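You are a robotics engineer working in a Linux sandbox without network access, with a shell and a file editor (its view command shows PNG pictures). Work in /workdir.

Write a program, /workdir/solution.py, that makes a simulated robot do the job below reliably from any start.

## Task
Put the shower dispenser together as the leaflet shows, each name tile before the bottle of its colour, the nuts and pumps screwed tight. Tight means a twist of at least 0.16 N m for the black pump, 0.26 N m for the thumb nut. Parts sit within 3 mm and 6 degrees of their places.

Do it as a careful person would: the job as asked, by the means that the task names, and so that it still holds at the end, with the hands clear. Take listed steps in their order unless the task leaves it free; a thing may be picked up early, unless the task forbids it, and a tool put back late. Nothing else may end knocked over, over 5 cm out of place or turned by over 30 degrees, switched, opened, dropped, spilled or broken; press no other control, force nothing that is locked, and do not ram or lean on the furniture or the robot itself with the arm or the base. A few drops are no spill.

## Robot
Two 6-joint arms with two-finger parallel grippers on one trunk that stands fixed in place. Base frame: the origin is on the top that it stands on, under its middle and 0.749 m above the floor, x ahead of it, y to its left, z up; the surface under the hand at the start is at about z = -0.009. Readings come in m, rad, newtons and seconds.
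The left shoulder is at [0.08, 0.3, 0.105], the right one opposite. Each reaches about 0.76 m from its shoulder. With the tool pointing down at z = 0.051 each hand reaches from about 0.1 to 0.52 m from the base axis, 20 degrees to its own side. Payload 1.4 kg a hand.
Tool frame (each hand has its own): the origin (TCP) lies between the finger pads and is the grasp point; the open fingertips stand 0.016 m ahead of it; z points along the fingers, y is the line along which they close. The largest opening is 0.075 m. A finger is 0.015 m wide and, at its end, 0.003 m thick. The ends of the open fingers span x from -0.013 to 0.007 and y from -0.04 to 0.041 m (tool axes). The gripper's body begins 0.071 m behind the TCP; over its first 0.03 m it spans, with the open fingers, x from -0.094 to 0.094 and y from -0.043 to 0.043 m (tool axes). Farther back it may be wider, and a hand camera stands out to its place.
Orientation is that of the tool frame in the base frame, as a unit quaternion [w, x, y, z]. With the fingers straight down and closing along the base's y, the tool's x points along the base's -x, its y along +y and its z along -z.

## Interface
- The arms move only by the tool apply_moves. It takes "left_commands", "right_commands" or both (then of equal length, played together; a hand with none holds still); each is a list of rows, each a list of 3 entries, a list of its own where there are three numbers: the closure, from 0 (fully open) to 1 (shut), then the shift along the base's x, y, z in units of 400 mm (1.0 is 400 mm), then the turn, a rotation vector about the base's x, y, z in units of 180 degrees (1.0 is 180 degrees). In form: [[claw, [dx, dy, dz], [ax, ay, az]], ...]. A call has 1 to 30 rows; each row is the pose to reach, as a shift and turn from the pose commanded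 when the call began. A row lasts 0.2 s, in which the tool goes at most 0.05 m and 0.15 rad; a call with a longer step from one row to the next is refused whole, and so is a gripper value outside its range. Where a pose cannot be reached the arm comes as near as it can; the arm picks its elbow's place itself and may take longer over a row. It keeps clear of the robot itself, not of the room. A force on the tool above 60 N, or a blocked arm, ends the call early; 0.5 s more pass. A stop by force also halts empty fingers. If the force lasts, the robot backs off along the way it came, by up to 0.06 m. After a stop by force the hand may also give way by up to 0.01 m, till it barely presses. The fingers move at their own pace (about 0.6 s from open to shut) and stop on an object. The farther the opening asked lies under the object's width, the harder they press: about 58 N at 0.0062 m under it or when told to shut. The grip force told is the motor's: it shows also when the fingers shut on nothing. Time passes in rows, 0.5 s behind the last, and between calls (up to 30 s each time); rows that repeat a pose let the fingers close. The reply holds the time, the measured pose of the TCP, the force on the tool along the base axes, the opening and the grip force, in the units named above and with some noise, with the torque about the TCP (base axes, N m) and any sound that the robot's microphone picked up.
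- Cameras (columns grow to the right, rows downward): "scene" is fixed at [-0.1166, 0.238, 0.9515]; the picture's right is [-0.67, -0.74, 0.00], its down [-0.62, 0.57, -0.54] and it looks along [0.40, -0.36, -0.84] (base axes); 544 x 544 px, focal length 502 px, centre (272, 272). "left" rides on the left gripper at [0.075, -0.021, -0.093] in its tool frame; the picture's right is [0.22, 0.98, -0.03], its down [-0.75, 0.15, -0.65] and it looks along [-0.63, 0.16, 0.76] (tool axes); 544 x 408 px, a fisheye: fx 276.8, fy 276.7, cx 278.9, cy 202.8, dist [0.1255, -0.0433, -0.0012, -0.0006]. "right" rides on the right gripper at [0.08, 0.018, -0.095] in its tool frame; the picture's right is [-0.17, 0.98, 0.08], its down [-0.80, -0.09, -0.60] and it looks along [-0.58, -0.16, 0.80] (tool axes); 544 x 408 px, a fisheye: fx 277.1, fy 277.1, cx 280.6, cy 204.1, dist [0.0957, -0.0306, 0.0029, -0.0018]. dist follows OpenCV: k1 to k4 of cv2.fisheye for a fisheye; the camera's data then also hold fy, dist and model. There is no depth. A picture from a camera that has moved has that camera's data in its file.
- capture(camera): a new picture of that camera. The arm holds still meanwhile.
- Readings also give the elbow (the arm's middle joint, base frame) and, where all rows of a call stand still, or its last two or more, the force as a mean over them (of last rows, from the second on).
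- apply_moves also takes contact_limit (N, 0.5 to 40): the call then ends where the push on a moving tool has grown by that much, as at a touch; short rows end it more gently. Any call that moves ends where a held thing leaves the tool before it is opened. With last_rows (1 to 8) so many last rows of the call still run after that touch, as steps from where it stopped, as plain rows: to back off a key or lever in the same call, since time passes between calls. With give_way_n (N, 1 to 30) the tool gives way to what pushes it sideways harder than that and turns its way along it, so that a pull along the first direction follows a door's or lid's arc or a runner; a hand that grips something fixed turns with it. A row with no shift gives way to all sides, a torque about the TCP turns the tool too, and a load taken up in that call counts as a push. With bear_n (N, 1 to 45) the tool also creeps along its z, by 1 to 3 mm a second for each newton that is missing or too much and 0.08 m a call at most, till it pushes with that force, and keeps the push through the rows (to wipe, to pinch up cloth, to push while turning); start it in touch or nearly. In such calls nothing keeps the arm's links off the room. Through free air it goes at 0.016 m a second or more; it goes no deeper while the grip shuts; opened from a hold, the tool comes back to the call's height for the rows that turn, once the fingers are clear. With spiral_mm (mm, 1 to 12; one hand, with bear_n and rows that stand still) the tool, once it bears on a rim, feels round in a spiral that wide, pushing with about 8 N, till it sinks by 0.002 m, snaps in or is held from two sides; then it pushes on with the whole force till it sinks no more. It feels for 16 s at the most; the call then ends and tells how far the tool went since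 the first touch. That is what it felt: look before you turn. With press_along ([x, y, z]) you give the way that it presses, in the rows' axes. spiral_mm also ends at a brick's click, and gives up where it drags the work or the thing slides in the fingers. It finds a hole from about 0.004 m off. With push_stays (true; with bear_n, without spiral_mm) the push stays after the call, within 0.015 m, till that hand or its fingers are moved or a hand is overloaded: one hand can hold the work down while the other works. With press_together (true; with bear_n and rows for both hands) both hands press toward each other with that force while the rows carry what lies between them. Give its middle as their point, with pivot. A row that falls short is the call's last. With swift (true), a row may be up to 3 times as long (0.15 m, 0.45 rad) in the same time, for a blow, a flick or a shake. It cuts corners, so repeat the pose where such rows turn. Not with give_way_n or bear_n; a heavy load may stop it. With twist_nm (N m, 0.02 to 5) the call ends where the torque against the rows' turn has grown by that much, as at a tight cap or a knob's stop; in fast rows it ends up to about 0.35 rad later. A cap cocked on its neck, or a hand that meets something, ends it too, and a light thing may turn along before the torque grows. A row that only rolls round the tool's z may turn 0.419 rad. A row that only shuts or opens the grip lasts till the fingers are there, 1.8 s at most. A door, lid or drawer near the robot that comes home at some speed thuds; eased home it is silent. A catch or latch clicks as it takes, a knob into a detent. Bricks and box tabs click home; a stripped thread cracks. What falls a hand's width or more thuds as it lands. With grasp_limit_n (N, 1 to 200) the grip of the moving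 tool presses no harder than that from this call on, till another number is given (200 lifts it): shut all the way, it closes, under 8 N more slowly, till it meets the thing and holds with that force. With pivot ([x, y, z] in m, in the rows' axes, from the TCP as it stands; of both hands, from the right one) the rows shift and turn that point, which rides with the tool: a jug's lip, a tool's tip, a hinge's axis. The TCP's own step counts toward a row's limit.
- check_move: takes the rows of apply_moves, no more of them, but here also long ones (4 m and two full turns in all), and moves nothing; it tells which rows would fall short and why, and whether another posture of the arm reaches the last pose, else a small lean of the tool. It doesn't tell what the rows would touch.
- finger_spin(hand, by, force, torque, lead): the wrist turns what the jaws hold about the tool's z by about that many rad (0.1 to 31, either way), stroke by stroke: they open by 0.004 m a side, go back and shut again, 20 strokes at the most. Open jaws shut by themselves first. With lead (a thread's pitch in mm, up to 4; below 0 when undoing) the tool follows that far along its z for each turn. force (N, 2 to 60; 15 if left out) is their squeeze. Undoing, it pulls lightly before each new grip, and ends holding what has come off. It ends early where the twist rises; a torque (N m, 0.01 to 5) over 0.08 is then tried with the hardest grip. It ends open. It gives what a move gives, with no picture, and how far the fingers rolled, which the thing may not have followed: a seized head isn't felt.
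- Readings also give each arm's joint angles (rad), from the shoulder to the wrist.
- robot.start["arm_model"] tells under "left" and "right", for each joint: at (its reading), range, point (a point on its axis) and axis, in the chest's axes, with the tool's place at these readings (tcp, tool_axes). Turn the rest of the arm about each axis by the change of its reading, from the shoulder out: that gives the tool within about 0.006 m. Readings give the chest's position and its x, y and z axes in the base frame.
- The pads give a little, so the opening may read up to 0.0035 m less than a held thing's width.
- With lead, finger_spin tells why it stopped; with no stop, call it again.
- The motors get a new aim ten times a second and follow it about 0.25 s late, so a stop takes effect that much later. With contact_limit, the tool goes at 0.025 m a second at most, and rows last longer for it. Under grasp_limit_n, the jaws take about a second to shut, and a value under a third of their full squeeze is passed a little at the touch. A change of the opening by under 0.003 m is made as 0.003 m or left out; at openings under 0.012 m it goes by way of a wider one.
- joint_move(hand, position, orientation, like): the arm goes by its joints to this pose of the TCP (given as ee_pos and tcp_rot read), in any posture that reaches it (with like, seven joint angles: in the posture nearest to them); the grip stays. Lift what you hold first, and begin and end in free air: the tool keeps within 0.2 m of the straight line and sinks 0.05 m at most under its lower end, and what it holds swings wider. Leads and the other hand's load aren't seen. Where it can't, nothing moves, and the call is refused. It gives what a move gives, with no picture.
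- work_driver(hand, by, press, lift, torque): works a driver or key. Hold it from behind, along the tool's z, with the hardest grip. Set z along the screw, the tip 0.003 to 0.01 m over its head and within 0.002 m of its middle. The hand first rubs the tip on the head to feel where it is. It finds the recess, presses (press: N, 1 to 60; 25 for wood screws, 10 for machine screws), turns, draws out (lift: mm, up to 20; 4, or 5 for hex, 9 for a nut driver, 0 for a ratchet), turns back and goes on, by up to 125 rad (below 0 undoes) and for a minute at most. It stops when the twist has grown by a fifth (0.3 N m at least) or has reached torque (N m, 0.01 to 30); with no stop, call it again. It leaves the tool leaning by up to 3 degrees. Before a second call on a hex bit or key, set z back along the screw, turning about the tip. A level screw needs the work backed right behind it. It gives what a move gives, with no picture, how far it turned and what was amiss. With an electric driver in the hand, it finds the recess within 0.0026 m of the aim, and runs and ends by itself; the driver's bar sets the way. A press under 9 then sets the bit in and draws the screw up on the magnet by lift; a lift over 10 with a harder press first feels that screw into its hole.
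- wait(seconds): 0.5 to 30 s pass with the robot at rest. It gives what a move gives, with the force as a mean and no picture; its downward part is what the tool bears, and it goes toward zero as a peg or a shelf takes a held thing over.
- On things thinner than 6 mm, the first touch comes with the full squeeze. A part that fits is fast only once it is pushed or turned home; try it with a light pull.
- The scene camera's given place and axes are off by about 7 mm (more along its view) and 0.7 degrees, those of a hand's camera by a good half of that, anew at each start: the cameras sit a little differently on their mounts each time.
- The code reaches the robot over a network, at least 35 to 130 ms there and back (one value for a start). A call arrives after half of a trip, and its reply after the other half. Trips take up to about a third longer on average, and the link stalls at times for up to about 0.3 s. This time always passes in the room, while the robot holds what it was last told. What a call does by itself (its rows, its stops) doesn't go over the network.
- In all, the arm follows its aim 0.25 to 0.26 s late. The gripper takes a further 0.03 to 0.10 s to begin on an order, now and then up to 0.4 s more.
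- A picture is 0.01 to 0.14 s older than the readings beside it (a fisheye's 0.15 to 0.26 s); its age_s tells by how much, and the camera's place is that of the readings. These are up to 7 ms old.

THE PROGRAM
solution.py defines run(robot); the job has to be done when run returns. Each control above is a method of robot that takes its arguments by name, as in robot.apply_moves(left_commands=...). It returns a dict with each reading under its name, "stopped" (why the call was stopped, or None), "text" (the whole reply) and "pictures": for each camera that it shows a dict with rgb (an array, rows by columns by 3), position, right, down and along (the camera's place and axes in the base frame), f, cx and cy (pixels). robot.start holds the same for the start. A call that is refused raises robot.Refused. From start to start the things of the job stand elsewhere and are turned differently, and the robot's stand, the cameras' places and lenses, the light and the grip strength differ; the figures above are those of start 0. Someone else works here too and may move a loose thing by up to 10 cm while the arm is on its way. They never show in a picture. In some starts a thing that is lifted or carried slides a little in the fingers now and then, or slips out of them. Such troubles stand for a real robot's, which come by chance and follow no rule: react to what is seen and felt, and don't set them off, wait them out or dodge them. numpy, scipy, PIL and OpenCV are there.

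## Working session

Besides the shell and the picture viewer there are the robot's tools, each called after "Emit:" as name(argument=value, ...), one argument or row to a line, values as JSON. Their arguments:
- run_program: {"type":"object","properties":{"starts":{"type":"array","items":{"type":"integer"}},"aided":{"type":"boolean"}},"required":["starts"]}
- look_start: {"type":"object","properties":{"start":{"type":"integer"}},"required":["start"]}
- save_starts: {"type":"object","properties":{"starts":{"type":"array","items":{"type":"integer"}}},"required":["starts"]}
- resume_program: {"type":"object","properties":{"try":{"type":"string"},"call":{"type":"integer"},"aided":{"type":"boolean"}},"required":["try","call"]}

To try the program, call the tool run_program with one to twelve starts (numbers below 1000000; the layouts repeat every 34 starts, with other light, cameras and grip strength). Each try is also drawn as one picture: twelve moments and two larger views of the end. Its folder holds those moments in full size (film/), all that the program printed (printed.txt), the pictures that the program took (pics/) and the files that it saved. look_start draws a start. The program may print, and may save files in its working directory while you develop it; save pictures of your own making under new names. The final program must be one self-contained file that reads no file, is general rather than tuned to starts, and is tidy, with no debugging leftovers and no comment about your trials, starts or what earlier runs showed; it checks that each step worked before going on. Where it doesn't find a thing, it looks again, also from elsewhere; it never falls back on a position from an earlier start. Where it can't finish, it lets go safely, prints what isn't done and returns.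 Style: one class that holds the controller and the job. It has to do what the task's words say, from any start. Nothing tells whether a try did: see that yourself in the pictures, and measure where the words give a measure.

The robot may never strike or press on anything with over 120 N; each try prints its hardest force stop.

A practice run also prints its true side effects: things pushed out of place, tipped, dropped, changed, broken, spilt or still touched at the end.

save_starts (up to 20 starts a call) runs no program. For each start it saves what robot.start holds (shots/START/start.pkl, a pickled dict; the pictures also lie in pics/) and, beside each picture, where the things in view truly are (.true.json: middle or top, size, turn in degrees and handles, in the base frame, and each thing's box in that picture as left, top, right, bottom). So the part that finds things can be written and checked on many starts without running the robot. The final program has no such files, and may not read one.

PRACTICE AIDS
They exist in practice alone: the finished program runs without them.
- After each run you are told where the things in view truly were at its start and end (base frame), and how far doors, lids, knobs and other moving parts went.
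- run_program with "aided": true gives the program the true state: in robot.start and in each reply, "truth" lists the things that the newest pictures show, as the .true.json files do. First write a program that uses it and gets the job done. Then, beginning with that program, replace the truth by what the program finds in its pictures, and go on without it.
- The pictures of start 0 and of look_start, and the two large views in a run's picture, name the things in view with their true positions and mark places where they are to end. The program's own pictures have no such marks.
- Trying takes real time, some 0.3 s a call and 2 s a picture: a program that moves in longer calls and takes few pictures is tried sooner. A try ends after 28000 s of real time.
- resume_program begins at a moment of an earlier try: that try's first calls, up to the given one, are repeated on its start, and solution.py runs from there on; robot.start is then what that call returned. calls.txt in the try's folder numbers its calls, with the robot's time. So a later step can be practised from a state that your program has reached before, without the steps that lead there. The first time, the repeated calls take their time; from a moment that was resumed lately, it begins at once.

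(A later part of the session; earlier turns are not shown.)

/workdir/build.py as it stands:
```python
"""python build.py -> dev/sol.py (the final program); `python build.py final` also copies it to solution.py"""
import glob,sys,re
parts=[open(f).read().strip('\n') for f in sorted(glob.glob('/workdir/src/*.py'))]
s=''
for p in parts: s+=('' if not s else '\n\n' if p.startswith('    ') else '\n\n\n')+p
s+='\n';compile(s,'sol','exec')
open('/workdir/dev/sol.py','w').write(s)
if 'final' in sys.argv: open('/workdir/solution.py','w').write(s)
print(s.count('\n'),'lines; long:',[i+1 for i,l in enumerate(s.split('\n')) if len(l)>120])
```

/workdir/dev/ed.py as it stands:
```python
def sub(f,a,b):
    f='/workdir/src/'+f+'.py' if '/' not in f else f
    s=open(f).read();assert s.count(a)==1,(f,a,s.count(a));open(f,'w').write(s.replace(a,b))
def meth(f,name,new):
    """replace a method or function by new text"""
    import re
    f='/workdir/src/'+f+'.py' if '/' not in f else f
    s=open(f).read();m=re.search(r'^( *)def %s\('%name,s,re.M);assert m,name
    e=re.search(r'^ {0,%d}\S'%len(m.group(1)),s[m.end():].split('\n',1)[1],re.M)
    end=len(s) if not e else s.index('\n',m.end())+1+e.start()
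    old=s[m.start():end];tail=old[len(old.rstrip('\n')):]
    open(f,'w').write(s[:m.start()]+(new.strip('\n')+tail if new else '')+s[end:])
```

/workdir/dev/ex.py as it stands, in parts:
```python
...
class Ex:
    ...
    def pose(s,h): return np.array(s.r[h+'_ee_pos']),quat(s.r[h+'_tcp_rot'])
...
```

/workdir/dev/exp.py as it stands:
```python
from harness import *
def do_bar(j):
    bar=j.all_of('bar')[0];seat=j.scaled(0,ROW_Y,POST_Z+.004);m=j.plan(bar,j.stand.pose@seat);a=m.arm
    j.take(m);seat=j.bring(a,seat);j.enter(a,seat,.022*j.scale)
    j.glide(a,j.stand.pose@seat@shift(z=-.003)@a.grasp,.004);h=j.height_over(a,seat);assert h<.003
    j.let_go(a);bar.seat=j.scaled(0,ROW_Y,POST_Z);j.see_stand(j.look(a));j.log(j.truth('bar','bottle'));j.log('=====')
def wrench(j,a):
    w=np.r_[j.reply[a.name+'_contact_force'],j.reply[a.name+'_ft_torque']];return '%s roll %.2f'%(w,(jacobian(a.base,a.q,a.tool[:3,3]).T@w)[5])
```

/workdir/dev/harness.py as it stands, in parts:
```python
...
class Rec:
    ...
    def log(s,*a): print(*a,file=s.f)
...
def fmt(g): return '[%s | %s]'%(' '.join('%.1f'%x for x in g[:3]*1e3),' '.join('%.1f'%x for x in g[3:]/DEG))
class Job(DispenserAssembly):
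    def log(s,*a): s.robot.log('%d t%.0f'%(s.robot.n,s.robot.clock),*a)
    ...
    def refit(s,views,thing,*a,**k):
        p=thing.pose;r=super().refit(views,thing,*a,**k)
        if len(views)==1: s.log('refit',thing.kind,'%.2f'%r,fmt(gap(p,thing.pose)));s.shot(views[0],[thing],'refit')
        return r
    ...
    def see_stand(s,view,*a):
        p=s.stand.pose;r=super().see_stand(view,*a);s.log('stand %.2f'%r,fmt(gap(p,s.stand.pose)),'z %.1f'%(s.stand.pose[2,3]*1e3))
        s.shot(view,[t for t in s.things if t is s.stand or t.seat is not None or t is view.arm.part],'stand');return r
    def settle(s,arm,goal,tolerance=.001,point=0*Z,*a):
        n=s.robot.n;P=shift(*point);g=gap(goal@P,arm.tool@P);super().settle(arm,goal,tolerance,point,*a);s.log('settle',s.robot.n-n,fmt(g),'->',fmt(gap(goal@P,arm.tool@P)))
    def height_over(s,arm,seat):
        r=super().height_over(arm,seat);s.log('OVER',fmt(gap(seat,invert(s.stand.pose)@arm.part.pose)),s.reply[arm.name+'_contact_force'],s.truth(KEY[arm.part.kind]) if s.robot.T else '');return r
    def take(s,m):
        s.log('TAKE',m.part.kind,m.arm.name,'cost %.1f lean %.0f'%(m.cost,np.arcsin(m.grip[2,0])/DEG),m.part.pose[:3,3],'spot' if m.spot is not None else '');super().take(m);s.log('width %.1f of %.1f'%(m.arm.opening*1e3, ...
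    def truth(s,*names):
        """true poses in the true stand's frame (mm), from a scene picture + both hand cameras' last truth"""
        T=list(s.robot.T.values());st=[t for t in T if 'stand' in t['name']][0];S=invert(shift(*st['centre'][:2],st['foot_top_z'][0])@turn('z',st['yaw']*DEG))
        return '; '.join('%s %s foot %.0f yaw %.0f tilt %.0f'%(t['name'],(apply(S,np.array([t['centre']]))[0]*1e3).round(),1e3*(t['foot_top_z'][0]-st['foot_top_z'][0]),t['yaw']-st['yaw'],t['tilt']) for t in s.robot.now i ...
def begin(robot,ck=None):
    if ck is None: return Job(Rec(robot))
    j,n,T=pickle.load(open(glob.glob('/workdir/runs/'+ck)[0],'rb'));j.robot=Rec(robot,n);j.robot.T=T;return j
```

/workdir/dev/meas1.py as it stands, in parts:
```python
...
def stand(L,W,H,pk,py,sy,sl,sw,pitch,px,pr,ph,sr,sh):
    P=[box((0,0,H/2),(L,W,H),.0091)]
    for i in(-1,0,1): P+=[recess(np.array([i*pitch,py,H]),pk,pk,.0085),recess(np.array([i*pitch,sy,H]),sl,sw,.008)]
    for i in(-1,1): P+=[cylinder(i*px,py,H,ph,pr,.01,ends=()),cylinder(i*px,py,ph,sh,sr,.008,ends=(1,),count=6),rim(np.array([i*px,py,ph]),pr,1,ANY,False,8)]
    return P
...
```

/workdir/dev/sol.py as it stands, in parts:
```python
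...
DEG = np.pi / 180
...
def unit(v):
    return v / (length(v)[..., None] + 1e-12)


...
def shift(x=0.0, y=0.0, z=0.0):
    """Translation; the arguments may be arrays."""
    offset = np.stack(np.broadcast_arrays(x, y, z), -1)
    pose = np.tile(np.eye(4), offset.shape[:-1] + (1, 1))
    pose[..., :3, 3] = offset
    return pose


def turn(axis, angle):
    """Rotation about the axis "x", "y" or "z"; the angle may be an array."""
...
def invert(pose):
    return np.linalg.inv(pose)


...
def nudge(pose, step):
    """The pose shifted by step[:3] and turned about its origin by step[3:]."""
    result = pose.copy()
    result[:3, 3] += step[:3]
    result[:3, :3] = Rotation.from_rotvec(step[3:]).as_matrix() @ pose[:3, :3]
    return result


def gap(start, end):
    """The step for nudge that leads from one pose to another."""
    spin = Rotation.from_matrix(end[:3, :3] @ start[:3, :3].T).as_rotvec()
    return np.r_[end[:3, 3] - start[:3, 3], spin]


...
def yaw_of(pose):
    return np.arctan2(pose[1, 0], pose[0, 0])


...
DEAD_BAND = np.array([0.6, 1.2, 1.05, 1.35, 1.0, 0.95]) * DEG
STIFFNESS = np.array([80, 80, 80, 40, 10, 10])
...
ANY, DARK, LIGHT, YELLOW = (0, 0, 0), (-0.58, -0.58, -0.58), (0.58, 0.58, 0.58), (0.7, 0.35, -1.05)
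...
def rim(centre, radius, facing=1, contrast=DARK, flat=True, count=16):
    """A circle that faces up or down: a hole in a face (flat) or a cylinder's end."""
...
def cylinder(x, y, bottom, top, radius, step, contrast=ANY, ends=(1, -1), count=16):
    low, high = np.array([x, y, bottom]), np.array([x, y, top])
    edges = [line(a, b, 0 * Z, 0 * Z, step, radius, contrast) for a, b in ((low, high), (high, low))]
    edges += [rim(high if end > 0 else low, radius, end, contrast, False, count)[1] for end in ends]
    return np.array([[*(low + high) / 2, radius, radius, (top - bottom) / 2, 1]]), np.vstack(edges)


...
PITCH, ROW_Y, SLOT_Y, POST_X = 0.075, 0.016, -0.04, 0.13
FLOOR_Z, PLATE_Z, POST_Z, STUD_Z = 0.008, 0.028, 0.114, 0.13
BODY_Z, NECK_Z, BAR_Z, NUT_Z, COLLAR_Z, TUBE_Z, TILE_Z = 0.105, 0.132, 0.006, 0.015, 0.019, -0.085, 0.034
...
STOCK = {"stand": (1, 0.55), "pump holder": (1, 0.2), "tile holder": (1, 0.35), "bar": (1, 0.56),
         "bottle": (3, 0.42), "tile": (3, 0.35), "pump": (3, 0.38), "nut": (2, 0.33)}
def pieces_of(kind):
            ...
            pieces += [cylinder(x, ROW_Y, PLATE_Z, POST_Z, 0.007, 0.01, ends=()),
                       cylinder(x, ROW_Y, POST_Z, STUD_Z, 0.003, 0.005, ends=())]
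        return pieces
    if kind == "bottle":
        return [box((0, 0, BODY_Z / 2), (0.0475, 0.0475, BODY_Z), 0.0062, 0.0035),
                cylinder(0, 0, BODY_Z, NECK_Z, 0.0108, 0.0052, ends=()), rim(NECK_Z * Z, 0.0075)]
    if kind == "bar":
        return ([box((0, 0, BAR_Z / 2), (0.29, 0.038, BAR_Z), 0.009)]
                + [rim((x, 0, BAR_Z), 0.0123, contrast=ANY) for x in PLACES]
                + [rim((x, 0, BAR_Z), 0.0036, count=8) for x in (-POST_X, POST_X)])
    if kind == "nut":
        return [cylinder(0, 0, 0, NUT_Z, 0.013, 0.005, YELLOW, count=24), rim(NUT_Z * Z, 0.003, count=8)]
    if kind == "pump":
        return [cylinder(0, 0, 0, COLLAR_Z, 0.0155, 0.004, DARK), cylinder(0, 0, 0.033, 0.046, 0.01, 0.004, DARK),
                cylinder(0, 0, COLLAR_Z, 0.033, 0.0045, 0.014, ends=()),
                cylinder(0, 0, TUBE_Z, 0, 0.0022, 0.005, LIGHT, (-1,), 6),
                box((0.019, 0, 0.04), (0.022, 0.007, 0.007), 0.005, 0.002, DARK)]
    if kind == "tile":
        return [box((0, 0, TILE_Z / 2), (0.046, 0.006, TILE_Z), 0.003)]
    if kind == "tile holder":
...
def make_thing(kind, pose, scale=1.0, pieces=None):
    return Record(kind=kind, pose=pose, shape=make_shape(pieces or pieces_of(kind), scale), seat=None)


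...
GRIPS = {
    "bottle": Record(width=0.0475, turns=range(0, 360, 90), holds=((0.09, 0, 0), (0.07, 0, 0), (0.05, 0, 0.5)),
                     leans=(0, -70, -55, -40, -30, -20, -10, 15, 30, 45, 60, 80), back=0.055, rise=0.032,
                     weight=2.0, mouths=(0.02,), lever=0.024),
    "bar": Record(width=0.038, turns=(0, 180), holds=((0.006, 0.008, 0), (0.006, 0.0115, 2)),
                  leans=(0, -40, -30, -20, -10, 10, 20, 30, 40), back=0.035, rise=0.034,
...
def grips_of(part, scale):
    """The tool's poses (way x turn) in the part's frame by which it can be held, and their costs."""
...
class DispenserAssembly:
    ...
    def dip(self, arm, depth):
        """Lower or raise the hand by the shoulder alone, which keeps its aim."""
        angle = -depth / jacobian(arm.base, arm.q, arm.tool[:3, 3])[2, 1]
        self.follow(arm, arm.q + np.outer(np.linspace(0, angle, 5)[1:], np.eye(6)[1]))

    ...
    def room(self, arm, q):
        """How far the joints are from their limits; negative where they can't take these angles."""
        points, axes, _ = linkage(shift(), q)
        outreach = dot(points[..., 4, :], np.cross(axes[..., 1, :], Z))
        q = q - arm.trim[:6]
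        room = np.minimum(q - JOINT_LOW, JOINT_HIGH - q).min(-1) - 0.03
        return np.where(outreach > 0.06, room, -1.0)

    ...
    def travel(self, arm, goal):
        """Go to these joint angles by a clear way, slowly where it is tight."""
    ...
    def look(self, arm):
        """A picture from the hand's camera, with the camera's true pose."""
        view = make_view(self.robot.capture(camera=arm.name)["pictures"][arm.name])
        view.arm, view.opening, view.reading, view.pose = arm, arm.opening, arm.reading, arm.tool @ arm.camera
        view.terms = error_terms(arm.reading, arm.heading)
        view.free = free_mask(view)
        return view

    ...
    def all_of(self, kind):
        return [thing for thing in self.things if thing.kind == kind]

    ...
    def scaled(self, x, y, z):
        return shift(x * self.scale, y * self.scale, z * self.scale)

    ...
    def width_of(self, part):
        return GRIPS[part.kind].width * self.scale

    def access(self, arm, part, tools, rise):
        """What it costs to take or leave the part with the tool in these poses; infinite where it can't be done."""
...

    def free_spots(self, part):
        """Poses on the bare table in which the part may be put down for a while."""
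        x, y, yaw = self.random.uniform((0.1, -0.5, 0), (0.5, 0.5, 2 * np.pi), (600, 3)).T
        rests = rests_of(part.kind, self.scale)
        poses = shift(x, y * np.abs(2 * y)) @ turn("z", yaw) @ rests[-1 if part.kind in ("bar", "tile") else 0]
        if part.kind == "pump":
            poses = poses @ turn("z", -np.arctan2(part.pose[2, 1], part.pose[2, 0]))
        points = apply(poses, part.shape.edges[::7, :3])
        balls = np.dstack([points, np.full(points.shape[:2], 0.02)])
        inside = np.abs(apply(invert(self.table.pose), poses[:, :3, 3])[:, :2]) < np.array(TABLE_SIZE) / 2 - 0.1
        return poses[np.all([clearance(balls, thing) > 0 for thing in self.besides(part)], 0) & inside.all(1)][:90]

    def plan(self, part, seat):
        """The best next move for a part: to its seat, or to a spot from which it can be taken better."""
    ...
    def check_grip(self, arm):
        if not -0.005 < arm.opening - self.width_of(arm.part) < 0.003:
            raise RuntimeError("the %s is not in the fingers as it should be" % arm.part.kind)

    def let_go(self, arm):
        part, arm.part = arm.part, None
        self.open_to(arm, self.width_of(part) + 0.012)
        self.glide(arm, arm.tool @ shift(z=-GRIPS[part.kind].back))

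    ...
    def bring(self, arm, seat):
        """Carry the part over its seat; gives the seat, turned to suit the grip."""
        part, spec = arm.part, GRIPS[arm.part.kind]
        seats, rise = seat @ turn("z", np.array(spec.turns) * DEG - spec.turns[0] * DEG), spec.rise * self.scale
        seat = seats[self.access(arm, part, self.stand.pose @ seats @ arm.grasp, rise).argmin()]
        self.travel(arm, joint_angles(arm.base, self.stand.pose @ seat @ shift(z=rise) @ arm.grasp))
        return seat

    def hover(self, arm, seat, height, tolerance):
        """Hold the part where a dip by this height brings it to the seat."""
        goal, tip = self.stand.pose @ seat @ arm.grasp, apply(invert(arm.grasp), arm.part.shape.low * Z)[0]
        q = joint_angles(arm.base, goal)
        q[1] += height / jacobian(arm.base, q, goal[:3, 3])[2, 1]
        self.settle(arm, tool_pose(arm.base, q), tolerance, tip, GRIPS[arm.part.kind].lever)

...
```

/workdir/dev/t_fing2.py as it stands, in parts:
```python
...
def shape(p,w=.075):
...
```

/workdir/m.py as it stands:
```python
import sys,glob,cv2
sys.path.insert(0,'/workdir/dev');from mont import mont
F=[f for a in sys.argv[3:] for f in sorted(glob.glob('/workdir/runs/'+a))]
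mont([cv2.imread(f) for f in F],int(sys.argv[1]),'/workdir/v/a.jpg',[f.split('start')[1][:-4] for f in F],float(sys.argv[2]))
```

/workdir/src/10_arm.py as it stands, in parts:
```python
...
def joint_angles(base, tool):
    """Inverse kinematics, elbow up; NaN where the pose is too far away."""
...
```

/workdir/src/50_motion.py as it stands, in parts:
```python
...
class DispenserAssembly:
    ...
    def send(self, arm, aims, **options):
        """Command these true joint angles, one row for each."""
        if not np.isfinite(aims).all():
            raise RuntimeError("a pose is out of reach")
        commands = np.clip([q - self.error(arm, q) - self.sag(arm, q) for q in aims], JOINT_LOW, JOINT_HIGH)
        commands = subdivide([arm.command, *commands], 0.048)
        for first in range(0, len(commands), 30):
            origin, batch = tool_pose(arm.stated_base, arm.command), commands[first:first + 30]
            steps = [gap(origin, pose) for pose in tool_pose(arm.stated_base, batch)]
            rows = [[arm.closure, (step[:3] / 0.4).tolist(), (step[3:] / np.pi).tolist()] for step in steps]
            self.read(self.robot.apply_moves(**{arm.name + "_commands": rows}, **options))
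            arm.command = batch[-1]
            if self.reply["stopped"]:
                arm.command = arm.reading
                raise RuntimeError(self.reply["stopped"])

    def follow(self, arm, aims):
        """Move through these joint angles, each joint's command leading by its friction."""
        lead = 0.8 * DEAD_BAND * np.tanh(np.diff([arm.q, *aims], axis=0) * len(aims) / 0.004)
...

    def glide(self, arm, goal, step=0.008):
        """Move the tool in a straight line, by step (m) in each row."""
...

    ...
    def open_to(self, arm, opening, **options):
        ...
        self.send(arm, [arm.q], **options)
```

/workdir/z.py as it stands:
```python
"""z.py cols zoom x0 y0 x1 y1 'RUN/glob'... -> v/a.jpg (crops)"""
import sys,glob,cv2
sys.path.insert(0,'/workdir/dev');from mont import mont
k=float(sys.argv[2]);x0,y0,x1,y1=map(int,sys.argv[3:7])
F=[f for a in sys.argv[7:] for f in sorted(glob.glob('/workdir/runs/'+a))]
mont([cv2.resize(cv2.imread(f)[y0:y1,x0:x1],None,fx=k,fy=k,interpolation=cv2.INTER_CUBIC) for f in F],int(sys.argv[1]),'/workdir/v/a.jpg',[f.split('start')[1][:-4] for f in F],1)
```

```bash
cd /workdir/dev && python - <<'E'
from ed import *
sub('25_parts','''        return [cylinder(0, 0, 0, NUT_Z, 0.013, 0.005, YELLOW, count=24), rim(NUT_Z * Z, 0.003, count=8)]''','''        return [cylinder(0, 0, 0.0035, NUT_Z, 0.013, 0.004, YELLOW, count=32), rim(NUT_Z * Z, 0.003, count=10),
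                cylinder(0, 0, 0, 0.0035, 0.008, 0.004, YELLOW, (-1,))]''')
sub('25_parts','0.0123, contrast','0.0128, contrast');sub('25_parts','0.0036, count','0.004, count')
sub('/workdir/dev/harness.py',";j.robot.T=T;return j",""";j.robot.T=T
    for t in j.things:
        if t.kind in GRIPS: t.shape=make_thing(t.kind,None,j.scale).shape
    return j""")
E
cd ..; python build.py; cat > solution.py <<'E'
import sys
sys.path.insert(0,'/workdir/dev')
from exp import *
def run(robot):
    j=begin(robot,'011_start1/ck_199*');np.set_printoptions(precision=3);do_bar(j)
    nut=j.all_of('nut')[0];seat=j.scaled(POST_X,ROW_Y,POST_Z+BAR_Z);m=j.plan(nut,j.stand.pose@seat);a=m.arm
    j.take(m);seat=j.bring(a,seat)
    j.height_over(a,seat);j.hover(a,seat@shift(z=.01),.004,.001);j.height_over(a,seat);R=[]
    for x,y in[(x,0) for x in(-5,-4,-3,-2,-1,0,1,2,3,4)]+[(-1,y) for y in(-3,-2,-1,1,2,3,4)]:
        j.hover(a,shift(x*.001,y*.001)@seat@shift(z=.01),.003,.0005);j.dip(a,.012);j.log('PECK',x,y);h=j.height_over(a,seat);R.append((h,x,y));j.dip(a,h-.016);j.log('up',a.part.pose[2,3]-seat[2,3],wrench(j,a))
    _,x,y=min(R);j.hover(a,shift(x*.001,y*.001)@seat@shift(z=.01),.003,.0005);j.dip(a,.012);j.height_over(a,seat)
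    S=j.stand.pose@seat;S[:2,3]=nut.pose[:2,3];G=invert(S)@a.tool
    def arc(b,e,z=0): j.follow(a,joint_angles(a.base,S@shift(z=z)@turn('z',np.linspace(b,e,int(abs(e-b)/7)+2)[1:]*DEG)@G))
    at=0
    for i in range(14):
        arc(at,-70,-.002);w=wrench(j,a);j.height_over(a,seat);j.log('STROKE',i,w,fmt(gap(S@turn('z',-70*DEG)@G,a.tool)))
        a.part=None;j.open_to(a,.04);arc(-70,70);at=70;j.look(a);j.log(j.truth('nut'))
        t=[t for t in j.robot.now if 'nut' in t['name'] and t['centre'][2]>.1]
        if not t: break
        z=t[0]['centre'][2]+.009-.0076-S[2,3];G=shift(z=z)@a.grasp
        j.settle(a,S@turn('z',70*DEG)@G);j.open_to(a,0);a.part=nut
E
cat > lg.sh <<'E'
grep -v ' held \| stand 0\|joints allow' /workdir/runs/$1*/log.txt | sed 's/|| stand.*//' | cut -c1-${2:-170}
E
chmod +x lg.sh
```

```text
1355 lines; long: []
```

Emit:
resume_program(
  try="011_start1",
  call=199,
  aided=true,
)

```text
start 1: the program crashed; ended at 635 s after 194 calls; force stops 0; side effects: the hand isn't clear of dsp nut; dsp nut was turned back after it was tightened; picture: runs/018_start1/film.png
truly, at the start (base frame, m): orange bottle middle [0.548, 0.301, 0.058], turned 127.0 degrees; orange name tile middle [0.304, 0.329, 0.014], turned 58.0 degrees; cream bottle middle [0.407, -0.017, 0.058], turned 25.0 degrees; cream name tile middle [0.264, 0.264, 0.014], turned 58.0 degrees; teal bottle middle [0.153, 0.199, 0.058], turned 147.0 degrees; teal name tile middle [0.345, 0.393, 0.014], turned 58.0 degrees; locking bar middle [0.145, -0.005, 0.008], turned 84.0 degrees; black pump middle [0.293, -0.344, 0.013], turned -178.0 degrees; black pump middle [0.34, -0.464, 0.013], turned -91.0 degrees; black pump middle [0.187, -0.368, 0.018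], turned -75.0 degrees; thumb nut middle [0.152, -0.327, -0.002], turned 18.0 degrees; thumb nut middle [0.539, -0.293, -0.002], turned -42.0 degrees; pump holder middle [0.295, -0.285, 0.041], turned -57.0 degrees; tile holder middle [0.304, 0.329, -0.001], turned -122.0 degrees; dispenser stand middle [0.281, 0.005, 0.057], turned -96.0 degrees; leaflet middle [0.616, -0.016, 0.116], turned -91.0 degrees
truly, at the end (base frame, m): orange bottle middle [0.314, 0.081, 0.066], turned 0.0 degrees; orange name tile middle [0.304, 0.329, 0.014], turned 58.0 degrees; cream bottle middle [0.314, 0.005, 0.066], turned 0.0 degrees; cream name tile middle [0.264, 0.264, 0.014], turned 58.0 degrees; teal bottle middle [0.313, -0.071, 0.066], turned 179.0 degrees; teal name tile middle [0.345, 0.393, 0.014], turned 58.0 degrees; locking bar middle [0.314, 0.006, 0.109], turned 90.0 degrees; black pump middle [0.293, -0.344, 0.013], turned -178.0 degrees; black pump middle [0.34, -0.464, 0.013], turned -91.0 degrees; black pump middle [0.187, -0.368, 0.018], turned -75.0 degrees; thumb nut middle [0.152, -0.327, -0.002], turned 18.0 degrees; thumb nut middle [0.313, -0.126, 0.127], turned 52.0 degrees; pump holder middle [0.295, -0.285, 0.041], turned -57.0 degrees; dispenser stand middle [0.298, 0.005, 0.057], turned -91.0 degrees; bar rest middle [0.15, -0.004, -0.002], turned -90.0 degrees; tile holder middle [0.304, 0.329, -0.001], turned -122.0 degrees
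Traceback (most recent call last):
  File "solution.py", line 16, in run
    arc(at,-70,-.002);w=wrench(j,a);j.height_over(a,seat);j.log('STROKE',i,w,fmt(gap(S@turn('z',-70*DEG)@G,a.tool)))
    ~~~^^^^^^^^^^^^^^
  File "solution.py", line 13, in arc
    def arc(b,e,z=0): j.follow(a,joint_angles(a.base,S@shift(z=z)@turn('z',np.linspace(b,e,int(abs(e-b)/7)+2)[1:]*DEG)@G))
                      ~~~~~~~~^^^^^^^^^^^^^^^^^^^^^^^^^^^^^^^^^^^^^^^^^^^^^^^^^^^^^^^^^^^^^^^^^^^^^^^^^^^^^^^^^^^^^^^^^^^^
  File "/workdir/dev/sol.py", line 953, in follow
    self.send(arm, [*(aims + lead), aims[-1] + lead[-1], aims[-1]])
    ~~~~~~~~~^^^^^^^^^^^^^^^^^^^^^^^^^^^^^^^^^^^^^^^^^^^^^^^^^^^^^^
  File "/workdir/dev/sol.py", line 948, in send
    raise RuntimeError(self.reply["stopped"])
RuntimeError: stopped in row 5 (right hand): the held thing left the tool; the commanded pose is now the measured one
```

```bash
cd /workdir && ./lg.sh 018 | sed -n '/=====/,$p' | grep -v 'settle'
```

```text
225 t428 =====
225 t428 TAKE nut right cost 3.1 lean -30 [ 0.532 -0.291 -0.   ] 
229 t437 refit nut 0.77 [0.7 0.0 0.1 | -0.0 0.0 0.4]
237 t448 width 26.2 of 26.3
239 t454 OVER [1.5 6.2 17.7 | 0.2 -0.7 -0.7] [-0.7, 0.2, -0.7] thumb nut [134.  21. 147.] foot 139 yaw 157 tilt 1 
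244 t459 OVER [-0.5 -0.3 13.3 | 1.5 1.0 5.8] [0.0, 0.2, -0.6] thumb nut [132.  14. 142.] foot 134 yaw 164 tilt 1 
251 t467 PECK -5 0
252 t467 OVER [-5.5 0.3 10.2 | -0.5 0.6 5.9] [-2.3, -1.9, 4.0] thumb nut [127.  15. 139.] foot 131 yaw 164 tilt 1 
253 t469 up 0.01255846295165193 [ 2.7   1.1   0.7  -0.05  0.07 -0.05] roll -0.04
255 t472 PECK -4 0
256 t472 OVER [-4.0 -0.1 10.2 | -0.2 0.2 7.7] [-3.0, -0.5, 3.7] thumb nut [128.  14. 139.] foot 131 yaw 165 tilt 1 
257 t474 up 0.013626763638841147 [ 1.3  -0.6  -0.6   0.02 -0.01  0.  ] roll -0.06
261 t479 PECK -3 0
262 t479 OVER [-3.1 1.0 10.0 | -0.6 -1.3 7.6] [-1.8, -1.4, 5.0] thumb nut [129.  16. 139.] foot 131 yaw 165 tilt 1 
263 t481 up 0.013628313715106852 [ 1.3   1.3   0.    0.01 -0.01  0.04] roll -0.10
272 t492 PECK -2 0
273 t492 OVER [-1.9 -0.0 9.6 | -0.8 0.1 8.7] [-0.2, -3.0, 2.0] thumb nut [130.  15. 139.] foot 131 yaw 167 tilt 2 
274 t494 up 0.014386001955245906 [ 0.6  -0.8  -0.9   0.02  0.   -0.02] roll -0.01
278 t499 PECK -1 0
279 t499 OVER [-1.3 0.5 6.6 | -1.0 -0.8 9.1] [-5.4, -0.6, 0.4] thumb nut [131.  16. 136.] foot 128 yaw 167 tilt 0 
280 t501 up 0.015295922784074031 [ 1.2   0.8  -0.4   0.   -0.03  0.02] roll -0.09
285 t507 PECK 0 0
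286 t507 OVER [-1.0 0.4 6.7 | -1.2 -0.8 8.4] [-5.5, -1.3, -0.1] thumb nut [131.  16. 136.] foot 128 yaw 166 tilt 0 
287 t509 up 0.01567152840191506 [ 0.6   0.   -0.2  -0.01 -0.01  0.  ] roll -0.03
291 t514 PECK 1 0
292 t514 OVER [0.7 -0.5 10.1 | 0.0 -0.8 11.4] [-2.3, -1.0, 4.0] thumb nut [133.  14. 139.] foot 131 yaw 169 tilt 1 
293 t516 up 0.014010144413130768 [ 2.7   0.8  -0.7   0.01 -0.02  0.  ] roll -0.13
310 t535 PECK 2 0
311 t535 OVER [2.5 -0.4 10.1 | -0.6 -0.6 10.3] [-2.4, -1.7, 4.6] thumb nut [135.  14. 139.] foot 131 yaw 167 tilt 1 
312 t537 up 0.013421173427493452 [ 0.6   0.5  -1.4   0.01  0.   -0.04] roll 0.01
316 t542 PECK 3 0
317 t542 OVER [3.5 -0.3 10.2 | 0.4 0.0 12.5] [-2.2, -1.3, 5.1] thumb nut [136.  14. 139.] foot 131 yaw 170 tilt 1 
318 t544 up 0.013393982710097382 [ 0.8   1.3  -0.3   0.02  0.03  0.01] roll -0.03
321 t548 PECK 4 0
322 t548 OVER [3.8 0.5 10.3 | 0.0 -0.2 12.8] [-2.5, -1.4, 4.7] thumb nut [136.  15. 139.] foot 131 yaw 170 tilt 1 
323 t550 up 0.013778910630686855 [ 0.8   0.3  -0.3  -0.02 -0.01  0.  ] roll -0.04
325 t553 PECK -1 -3
326 t553 OVER [-0.8 -3.3 10.1 | -0.0 -0.3 14.5] [-1.4, -1.2, 4.7] thumb nut [131.  12. 139.] foot 131 yaw 171 tilt 1 
327 t555 up 0.013213245906898471 [ 0.7   1.4  -0.1   0.02  0.    0.02] roll -0.06
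329 t558 PECK -1 -2
330 t558 OVER [-1.4 -2.2 10.1 | 0.1 -1.2 15.6] [-2.1, -1.9, 4.9] thumb nut [131.  13. 139.] foot 131 yaw 173 tilt 1 
331 t560 up 0.013454692597365606 [ 2.5   1.    0.2  -0.01 -0.01 -0.04] roll -0.09
336 t566 PECK -1 -1
337 t566 OVER [-0.6 -0.1 6.8 | -0.8 -0.6 15.1] [-4.4, -0.9, 1.6] thumb nut [131.  15. 136.] foot 128 yaw 172 tilt 0 
338 t568 up 0.013328266084456683 [ 1.1   0.2  -0.4  -0.04 -0.02  0.02] roll -0.07
340 t571 PECK -1 1
341 t571 OVER [-1.1 -0.2 6.7 | -0.3 -0.3 16.3] [-1.7, -0.7, 1.3] thumb nut [131.  15. 136.] foot 128 yaw 173 tilt 0 
342 t573 up 0.013354715386691265 [ 1.4   1.5  -0.7   0.01 -0.01 -0.01] roll -0.07
346 t578 PECK -1 2
347 t578 OVER [-1.0 1.4 10.0 | 0.2 0.1 15.2] [-2.7, -0.6, 5.9] thumb nut [132.  17. 139.] foot 131 yaw 171 tilt 0 
348 t580 up 0.013737874147359483 [1.4  0.3  1.2  0.   0.03 0.02] roll -0.07
353 t586 PECK -1 3
354 t586 OVER [-1.7 3.0 10.1 | 0.2 -0.3 15.1] [-3.3, 0.1, 4.7] thumb nut [131.  18. 139.] foot 131 yaw 171 tilt 1 
355 t589 up 0.012714816644491436 [-0.1   0.5  -1.    0.   -0.01  0.01] roll -0.01
360 t595 PECK -1 4
361 t595 OVER [-1.2 3.9 9.8 | -0.0 -1.1 15.2] [-2.0, -0.9, 6.2] thumb nut [132.  19. 139.] foot 131 yaw 171 tilt 1 
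362 t597 up 0.013349664356302984 [ 1.4   0.1  -0.7   0.02  0.01 -0.01] roll -0.05
370 t605 OVER [-1.0 0.1 6.8 | 0.1 0.3 17.4] [-1.0, -1.5, 3.1] thumb nut [131.  15. 136.] foot 128 yaw 173 tilt 0 
372 t608 OVER [-0.3 1.2 6.3 | 0.3 -0.3 -51.7] [2.4, -0.2, -2.4] thumb nut [131.  15. 136.] foot 128 yaw 104 tilt 0 
372 t608 STROKE 0 [ 2.4  -0.2  -2.4  -0.22  0.06  0.12] roll -0.25 [1.4 -0.8 -0.2 | -0.1 -0.2 1.0]
375 t615 thumb nut [132.  16. 136.] foot 128 yaw 106 tilt 0 
```

```bash
cd /workdir && tail -12 runs/018_start1/log.txt | cut -c1-220; tail -22 runs/018_start1/calls.txt | tr '\n' ';'; F=$(ls runs/018_start1/pics/*png | tail -2 | sed 's/runs.//'); python m.py 3 1 $F '018*/film/*1[12]*'; ls runs/018_start1/film
```

```text
362 t597 up 0.013349664356302984 [ 1.4   0.1  -0.7   0.02  0.01 -0.01] roll -0.05
368 t603 settle 6 [3.8 -0.3 0.9 | -1.2 -0.1 15.2] -> [-0.1 -0.1 -0.1 | -0.6 -0.9 17.2]
370 t605 held 0.65 [0.2 0.1 -0.2 | 0.0 -0.7 -0.0]
370 t605 stand 0.80 [-0.4 0.5 0.3 | -0.0 0.0 -0.1] z -0.3
370 t605 OVER [-1.0 0.1 6.8 | 0.1 0.3 17.4] [-1.0, -1.5, 3.1] thumb nut [131.  15. 136.] foot 128 yaw 173 tilt 0 || stand [0.281, 0.005, 0.057] -96.0
372 t608 held 0.61 [0.0 -0.0 0.2 | -0.0 0.4 0.0]
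372 t608 stand 0.80 [0.6 0.2 0.1 | 0.0 -0.0 0.0] z -0.2
372 t608 OVER [-0.3 1.2 6.3 | 0.3 -0.3 -51.7] [2.4, -0.2, -2.4] thumb nut [131.  15. 136.] foot 128 yaw 104 tilt 0 || stand [0.281, 0.005, 0.057] -96.0
372 t608 STROKE 0 [ 2.4  -0.2  -2.4  -0.22  0.06  0.12] roll -0.25 [1.4 -0.8 -0.2 | -0.1 -0.2 1.0]
375 t615 thumb nut [132.  16. 136.] foot 128 yaw 106 tilt 0 || stand [0.297, 0.006, 0.057] -91.0
391 t632 settle 16 [37.5 3.5 -13.1 | -6.7 -7.2 -8.0] -> [19.2 14.3 -6.1 | 0.1 -4.9 -8.2]
   #393 apply_moves stopped in row 5 (right hand): the held thing left the tool; the commanded pose is now the measured one
372 608.7 s capture;373 609.6 s apply_moves;374 614.9 s apply_moves;375 615.0 s capture;376 616.4 s apply_moves;377 617.4 s apply_moves;378 618.5 s apply_moves;379 619.6 s apply_moves;380 620.8 s apply_moves;381 622.0 s apply_moves;382 623.0 s apply_moves;383 624.1 s apply_moves;384 625.1 s apply_moves;385 626.2 s apply_moves;386 627.3 s apply_moves;387 628.3 s apply_moves;388 629.4 s apply_moves;389 630.4 s apply_moves;390 631.5 s apply_moves;391 632.5 s apply_moves;392 633.4 s apply_moves;393 635.3 s apply_moves;00_395s.png
01_416s.png
02_438s.png
03_462s.png
04_487s.png
05_512s.png
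06_512s.png
07_540s.png
08_569s.png
09_600s.png
10_633s.png
11_635s.png
```

View /workdir/v/a.jpg

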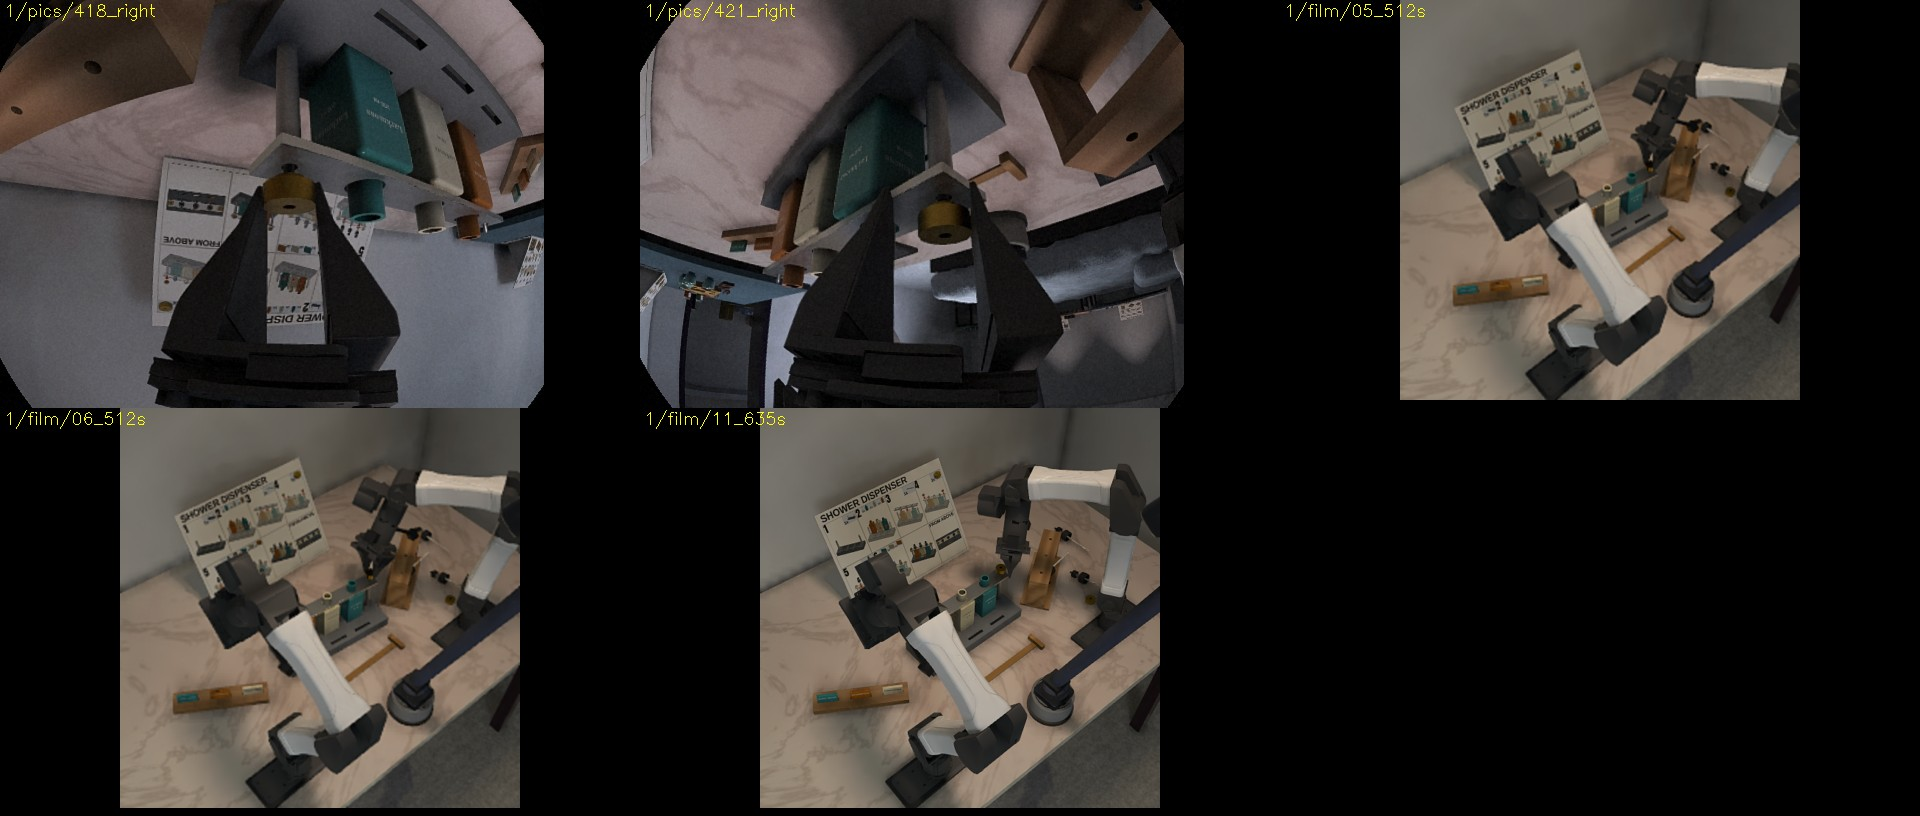

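```bash
cd /workdir
cd dev && python - <<'E'
from ed import *
sub('50_motion','''        if not np.isfinite(aims).all():
            raise RuntimeError("a pose is out of reach")
''','''        if not (self.room(arm, np.array(aims)) > -0.1).all():
            raise RuntimeError("a pose is out of reach")
''')
meth('70_handling','take','''
    def take(self, move, force=200):
        """Grip the part after a close look at it."""
        arm, part, back = move.arm, move.part, shift(z=-GRIPS[move.part.kind].back)
        self.open_to(arm, self.width_of(part) + 0.013)
        self.travel(arm, joint_angles(arm.base, part.pose @ move.grip @ back))
        view = self.look(arm)
        if part.seat is not None:
            self.see_stand(view)
        elif self.refit([view], part, (0.008, 0.004, 0.002)) < 0.7 * STOCK[part.kind][1]:
            raise RuntimeError("the %s is not where it was" % part.kind)
        goal = part.pose @ move.grip
        self.settle(arm, goal @ back, 0.003)
        self.glide(arm, goal)
        self.settle(arm, goal)
        slack = gap(invert(move.grip), invert(arm.tool) @ part.pose) * [1, 0, 1, 0, 1, 0]
        self.open_to(arm, 0, grasp_limit_n=force)
        arm.part, arm.grasp = part, invert(nudge(invert(move.grip), slack))
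        self.check_grip(arm)
''')
sub('65_planning','''    def free_spots''','''    def plan_stroke(self, part):
        """The grip from which a seated part can be turned farthest, and how far that is."""
        grips, liking = grips_of(part, self.scale)
        costs = np.array([self.access(arm, part, part.pose @ grips, 0) for arm in self.arms])
        onward = np.array([np.roll(costs, n, -1) for n in range(costs.shape[-1] // 2 + 1)])
        angles = np.linspace(0, np.pi, len(onward))
        costs = np.maximum.accumulate(onward) + liking + 8 / (angles[:, None, None, None] + 1e-9)
        steps, arm, *grip = np.unravel_index(costs.argmin(), costs.shape)
        return Record(cost=costs.min(), part=part, arm=self.arms[arm], grip=grips[tuple(grip)], angle=angles[steps])

    def free_spots''')
sub('/workdir/dev/harness.py',"def take(s,m):","def take(s,m,*a):");sub('/workdir/dev/harness.py',"super().take(m);","super().take(m,*a);")
sub('/workdir/dev/harness.py',"'spot' if m.spot is not None else ''","'angle %.0f'%(m.angle/DEG) if hasattr(m,'angle') else 'spot' if m.spot is not None else ''")
sub('/workdir/dev/exp.py',"j.take(m);","j.take(m);j.glide(a,shift(z=.025)@a.tool);")
E
cat >> exp.py <<'E'
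def put_nut(j,nut,x):
    seat=j.scaled(x,ROW_Y,POST_Z+BAR_Z);m=j.plan(nut,j.stand.pose@seat);a=m.arm
    j.take(m);j.glide(a,shift(z=.025)@a.tool);seat=j.bring(a,seat)
    j.height_over(a,seat);j.hover(a,seat@shift(z=.01),.004,.001);j.height_over(a,seat)
    ray=unit(((invert(j.stand.pose@seat)@a.tool@a.camera)[:2,3]))
    for k in(0,-1,1,-2,2,0,-1.5,1.5,-3,3):
        j.hover(a,seat@shift(*(ray*k*.001+j.random.normal(size=2)*.0003),.01),.003,.0005);j.dip(a,.012);h=j.height_over(a,seat)
        if h<.0083: break
        j.dip(a,h-.016)
    assert h<.0083
    j.let_go(a);nut.seat=seat@shift(z=h);j.see_stand(j.look(a));j.log('=====',j.truth('nut'))
def arc(j,a,S,G,b,e,step=7,**o):
    aims=joint_angles(a.base,S@turn('z',np.linspace(b,e,int(abs(e-b)/step)+2)[1:]*DEG)@G)
    lead=.8*DEAD_BAND*np.tanh(np.diff([joint_angles(a.base,S@turn('z',b*DEG)@G),*aims],axis=0)/(abs(e-b)*DEG/len(aims))/.03)
    j.send(a,aims+lead,**o)
E
cd ..; python build.py; cat > solution.py <<'E'
import sys
sys.path.insert(0,'/workdir/dev')
from exp import *
def run(robot):
    j=begin(robot,'011_start1/ck_199*');np.set_printoptions(precision=2);do_bar(j)
    nut=j.all_of('nut')[0];put_nut(j,nut,POST_X)
    for i in range(16):
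        m=j.plan_stroke(nut);a=m.arm;j.take(m,12);S=nut.pose;G=invert(S)@a.tool;S=S@shift(z=-.001);j.log('grip',wrench(j,a),j.reply[a.name+'_finger_force'])
        try: arc(j,a,S,G,0,-m.angle/DEG,twist_nm=.2);stop=0
        except RuntimeError: stop=1
        w=wrench(j,a);y=yaw_of(invert(S)@a.tool@invert(G))/DEG;j.see_stand(j.look(a));j.log('STROKE',i,'%.0f'%y,w,(a.command-a.reading)*STIFFNESS,j.truth('nut'))
        t=[t for t in j.robot.now if 'nut' in t['name'] and t['centre'][2]>.1][0];nut.seat[2,3]=t['foot_top_z'][0]+.009
        if stop and nut.seat[2,3]<.1225: break
        j.let_go(a);nut.pose=j.stand.pose@nut.seat
    j.let_go(a);nut.pose=j.stand.pose@nut.seat;m=j.plan_stroke(nut);a=m.arm;j.take(m,200);S=nut.pose;G=invert(S)@a.tool
    for k in range(20):
        arc(j,a,S,G,-k,-k-1);w=wrench(j,a);y=yaw_of(invert(S)@a.tool@invert(G))/DEG
        dq=(joint_angles(a.base,S@turn('z',-.01)@G)-joint_angles(a.base,S@G))/.01
        j.see_stand(j.look(a));j.log('TIGHT',k+1,'%.1f'%y,w,'lag %.2f'%(dq@((a.command-a.reading)*STIFFNESS)),'fr %.2f'%(abs(dq)@(DEAD_BAND*STIFFNESS)),'st %.1f'%(yaw_of(j.stand.pose)/DEG),j.truth('nut'))
    j.let_go(a)
E
```

```text
1367 lines; long: []
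```

Emit:
resume_program(
  try="011_start1",
  call=199,
  aided=true,
)

```text
start 1: the program crashed; ended at 760 s after 199 calls; force stops 0; side effects: dsp nut is still touched; picture: runs/019_start1/film.png
truly, at the start (base frame, m): orange bottle middle [0.548, 0.301, 0.058], turned 127.0 degrees; orange name tile middle [0.304, 0.329, 0.014], turned 58.0 degrees; cream bottle middle [0.407, -0.017, 0.058], turned 25.0 degrees; cream name tile middle [0.264, 0.264, 0.014], turned 58.0 degrees; teal bottle middle [0.153, 0.199, 0.058], turned 147.0 degrees; teal name tile middle [0.345, 0.393, 0.014], turned 58.0 degrees; locking bar middle [0.145, -0.005, 0.008], turned 84.0 degrees; black pump middle [0.293, -0.344, 0.013], turned -178.0 degrees; black pump middle [0.34, -0.464, 0.013], turned -91.0 degrees; black pump middle [0.187, -0.368, 0.018], turned -75.0 degrees; thumb nut middle [0.152, -0.327, -0.002], turned 18.0 degrees; thumb nut middle [0.539, -0.293, -0.002], turned -42.0 degrees; pump holder middle [0.295, -0.285, 0.041], turned -57.0 degrees; tile holder middle [0.304, 0.329, -0.001], turned -122.0 degrees; dispenser stand middle [0.281, 0.005, 0.057], turned -96.0 degrees; leaflet middle [0.616, -0.016, 0.116], turned -91.0 degrees
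truly, at the end (base frame, m): orange bottle middle [0.305, 0.079, 0.066], turned -7.0 degrees; orange name tile middle [0.304, 0.329, 0.014], turned 58.0 degrees; cream bottle middle [0.297, 0.003, 0.066], turned -8.0 degrees; cream name tile middle [0.264, 0.264, 0.014], turned 58.0 degrees; teal bottle middle [0.288, -0.072, 0.066], turned 173.0 degrees; teal name tile middle [0.345, 0.393, 0.014], turned 58.0 degrees; locking bar middle [0.297, 0.004, 0.109], turned 84.0 degrees; black pump middle [0.293, -0.344, 0.013], turned -178.0 degrees; black pump middle [0.34, -0.464, 0.013], turned -91.0 degrees; black pump middle [0.187, -0.368, 0.018], turned -75.0 degrees; thumb nut middle [0.152, -0.327, -0.002], turned 18.0 degrees; thumb nut middle [0.281, -0.127, 0.122], turned -89.0 degrees; pump holder middle [0.295, -0.285, 0.041], turned -57.0 degrees; dispenser stand middle [0.28, 0.005, 0.057], turned -97.0 degrees; bar rest middle [0.151, -0.004, -0.002], turned -90.0 degrees; tile holder middle [0.304, 0.329, -0.001], turned -122.0 degrees
Traceback (most recent call last):
  File "solution.py", line 8, in run
    m=j.plan_stroke(nut);a=m.arm;j.take(m,12);S=nut.pose;G=invert(S)@a.tool;S=S@shift(z=-.001);j.log('grip',wrench(j,a),j.reply[a.name+'_finger_force'])
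                                 ~~~~~~^^^^^^
  File "/workdir/dev/harness.py", line 47, in take
    s.log('TAKE',m.part.kind,m.arm.name,'cost %.1f lean %.0f'%(m.cost,np.arcsin(m.grip[2,0])/DEG),m.part.pose[:3,3],'angle %.0f'%(m.angle/DEG) if hasattr(m,'angle') else 'spot' if m.spot is not None else '');super().take(m,*a);s.log('width %.1f of %.1f'%(m.arm.opening*1e3,s.width_of(m.part)*1e3))
                                                                                                                                                                                                                ~~~~~~~~~~~~^^^^^^
  File "/workdir/dev/sol.py", line 1299, in take
    self.check_grip(arm)
    ~~~~~~~~~~~~~~~^^^^^
  File "/workdir/dev/sol.py", line 1303, in check_grip
    raise RuntimeError("the %s is not in the fingers as it should be" % arm.part.kind)
RuntimeError: the nut is not in the fingers as it should be
```

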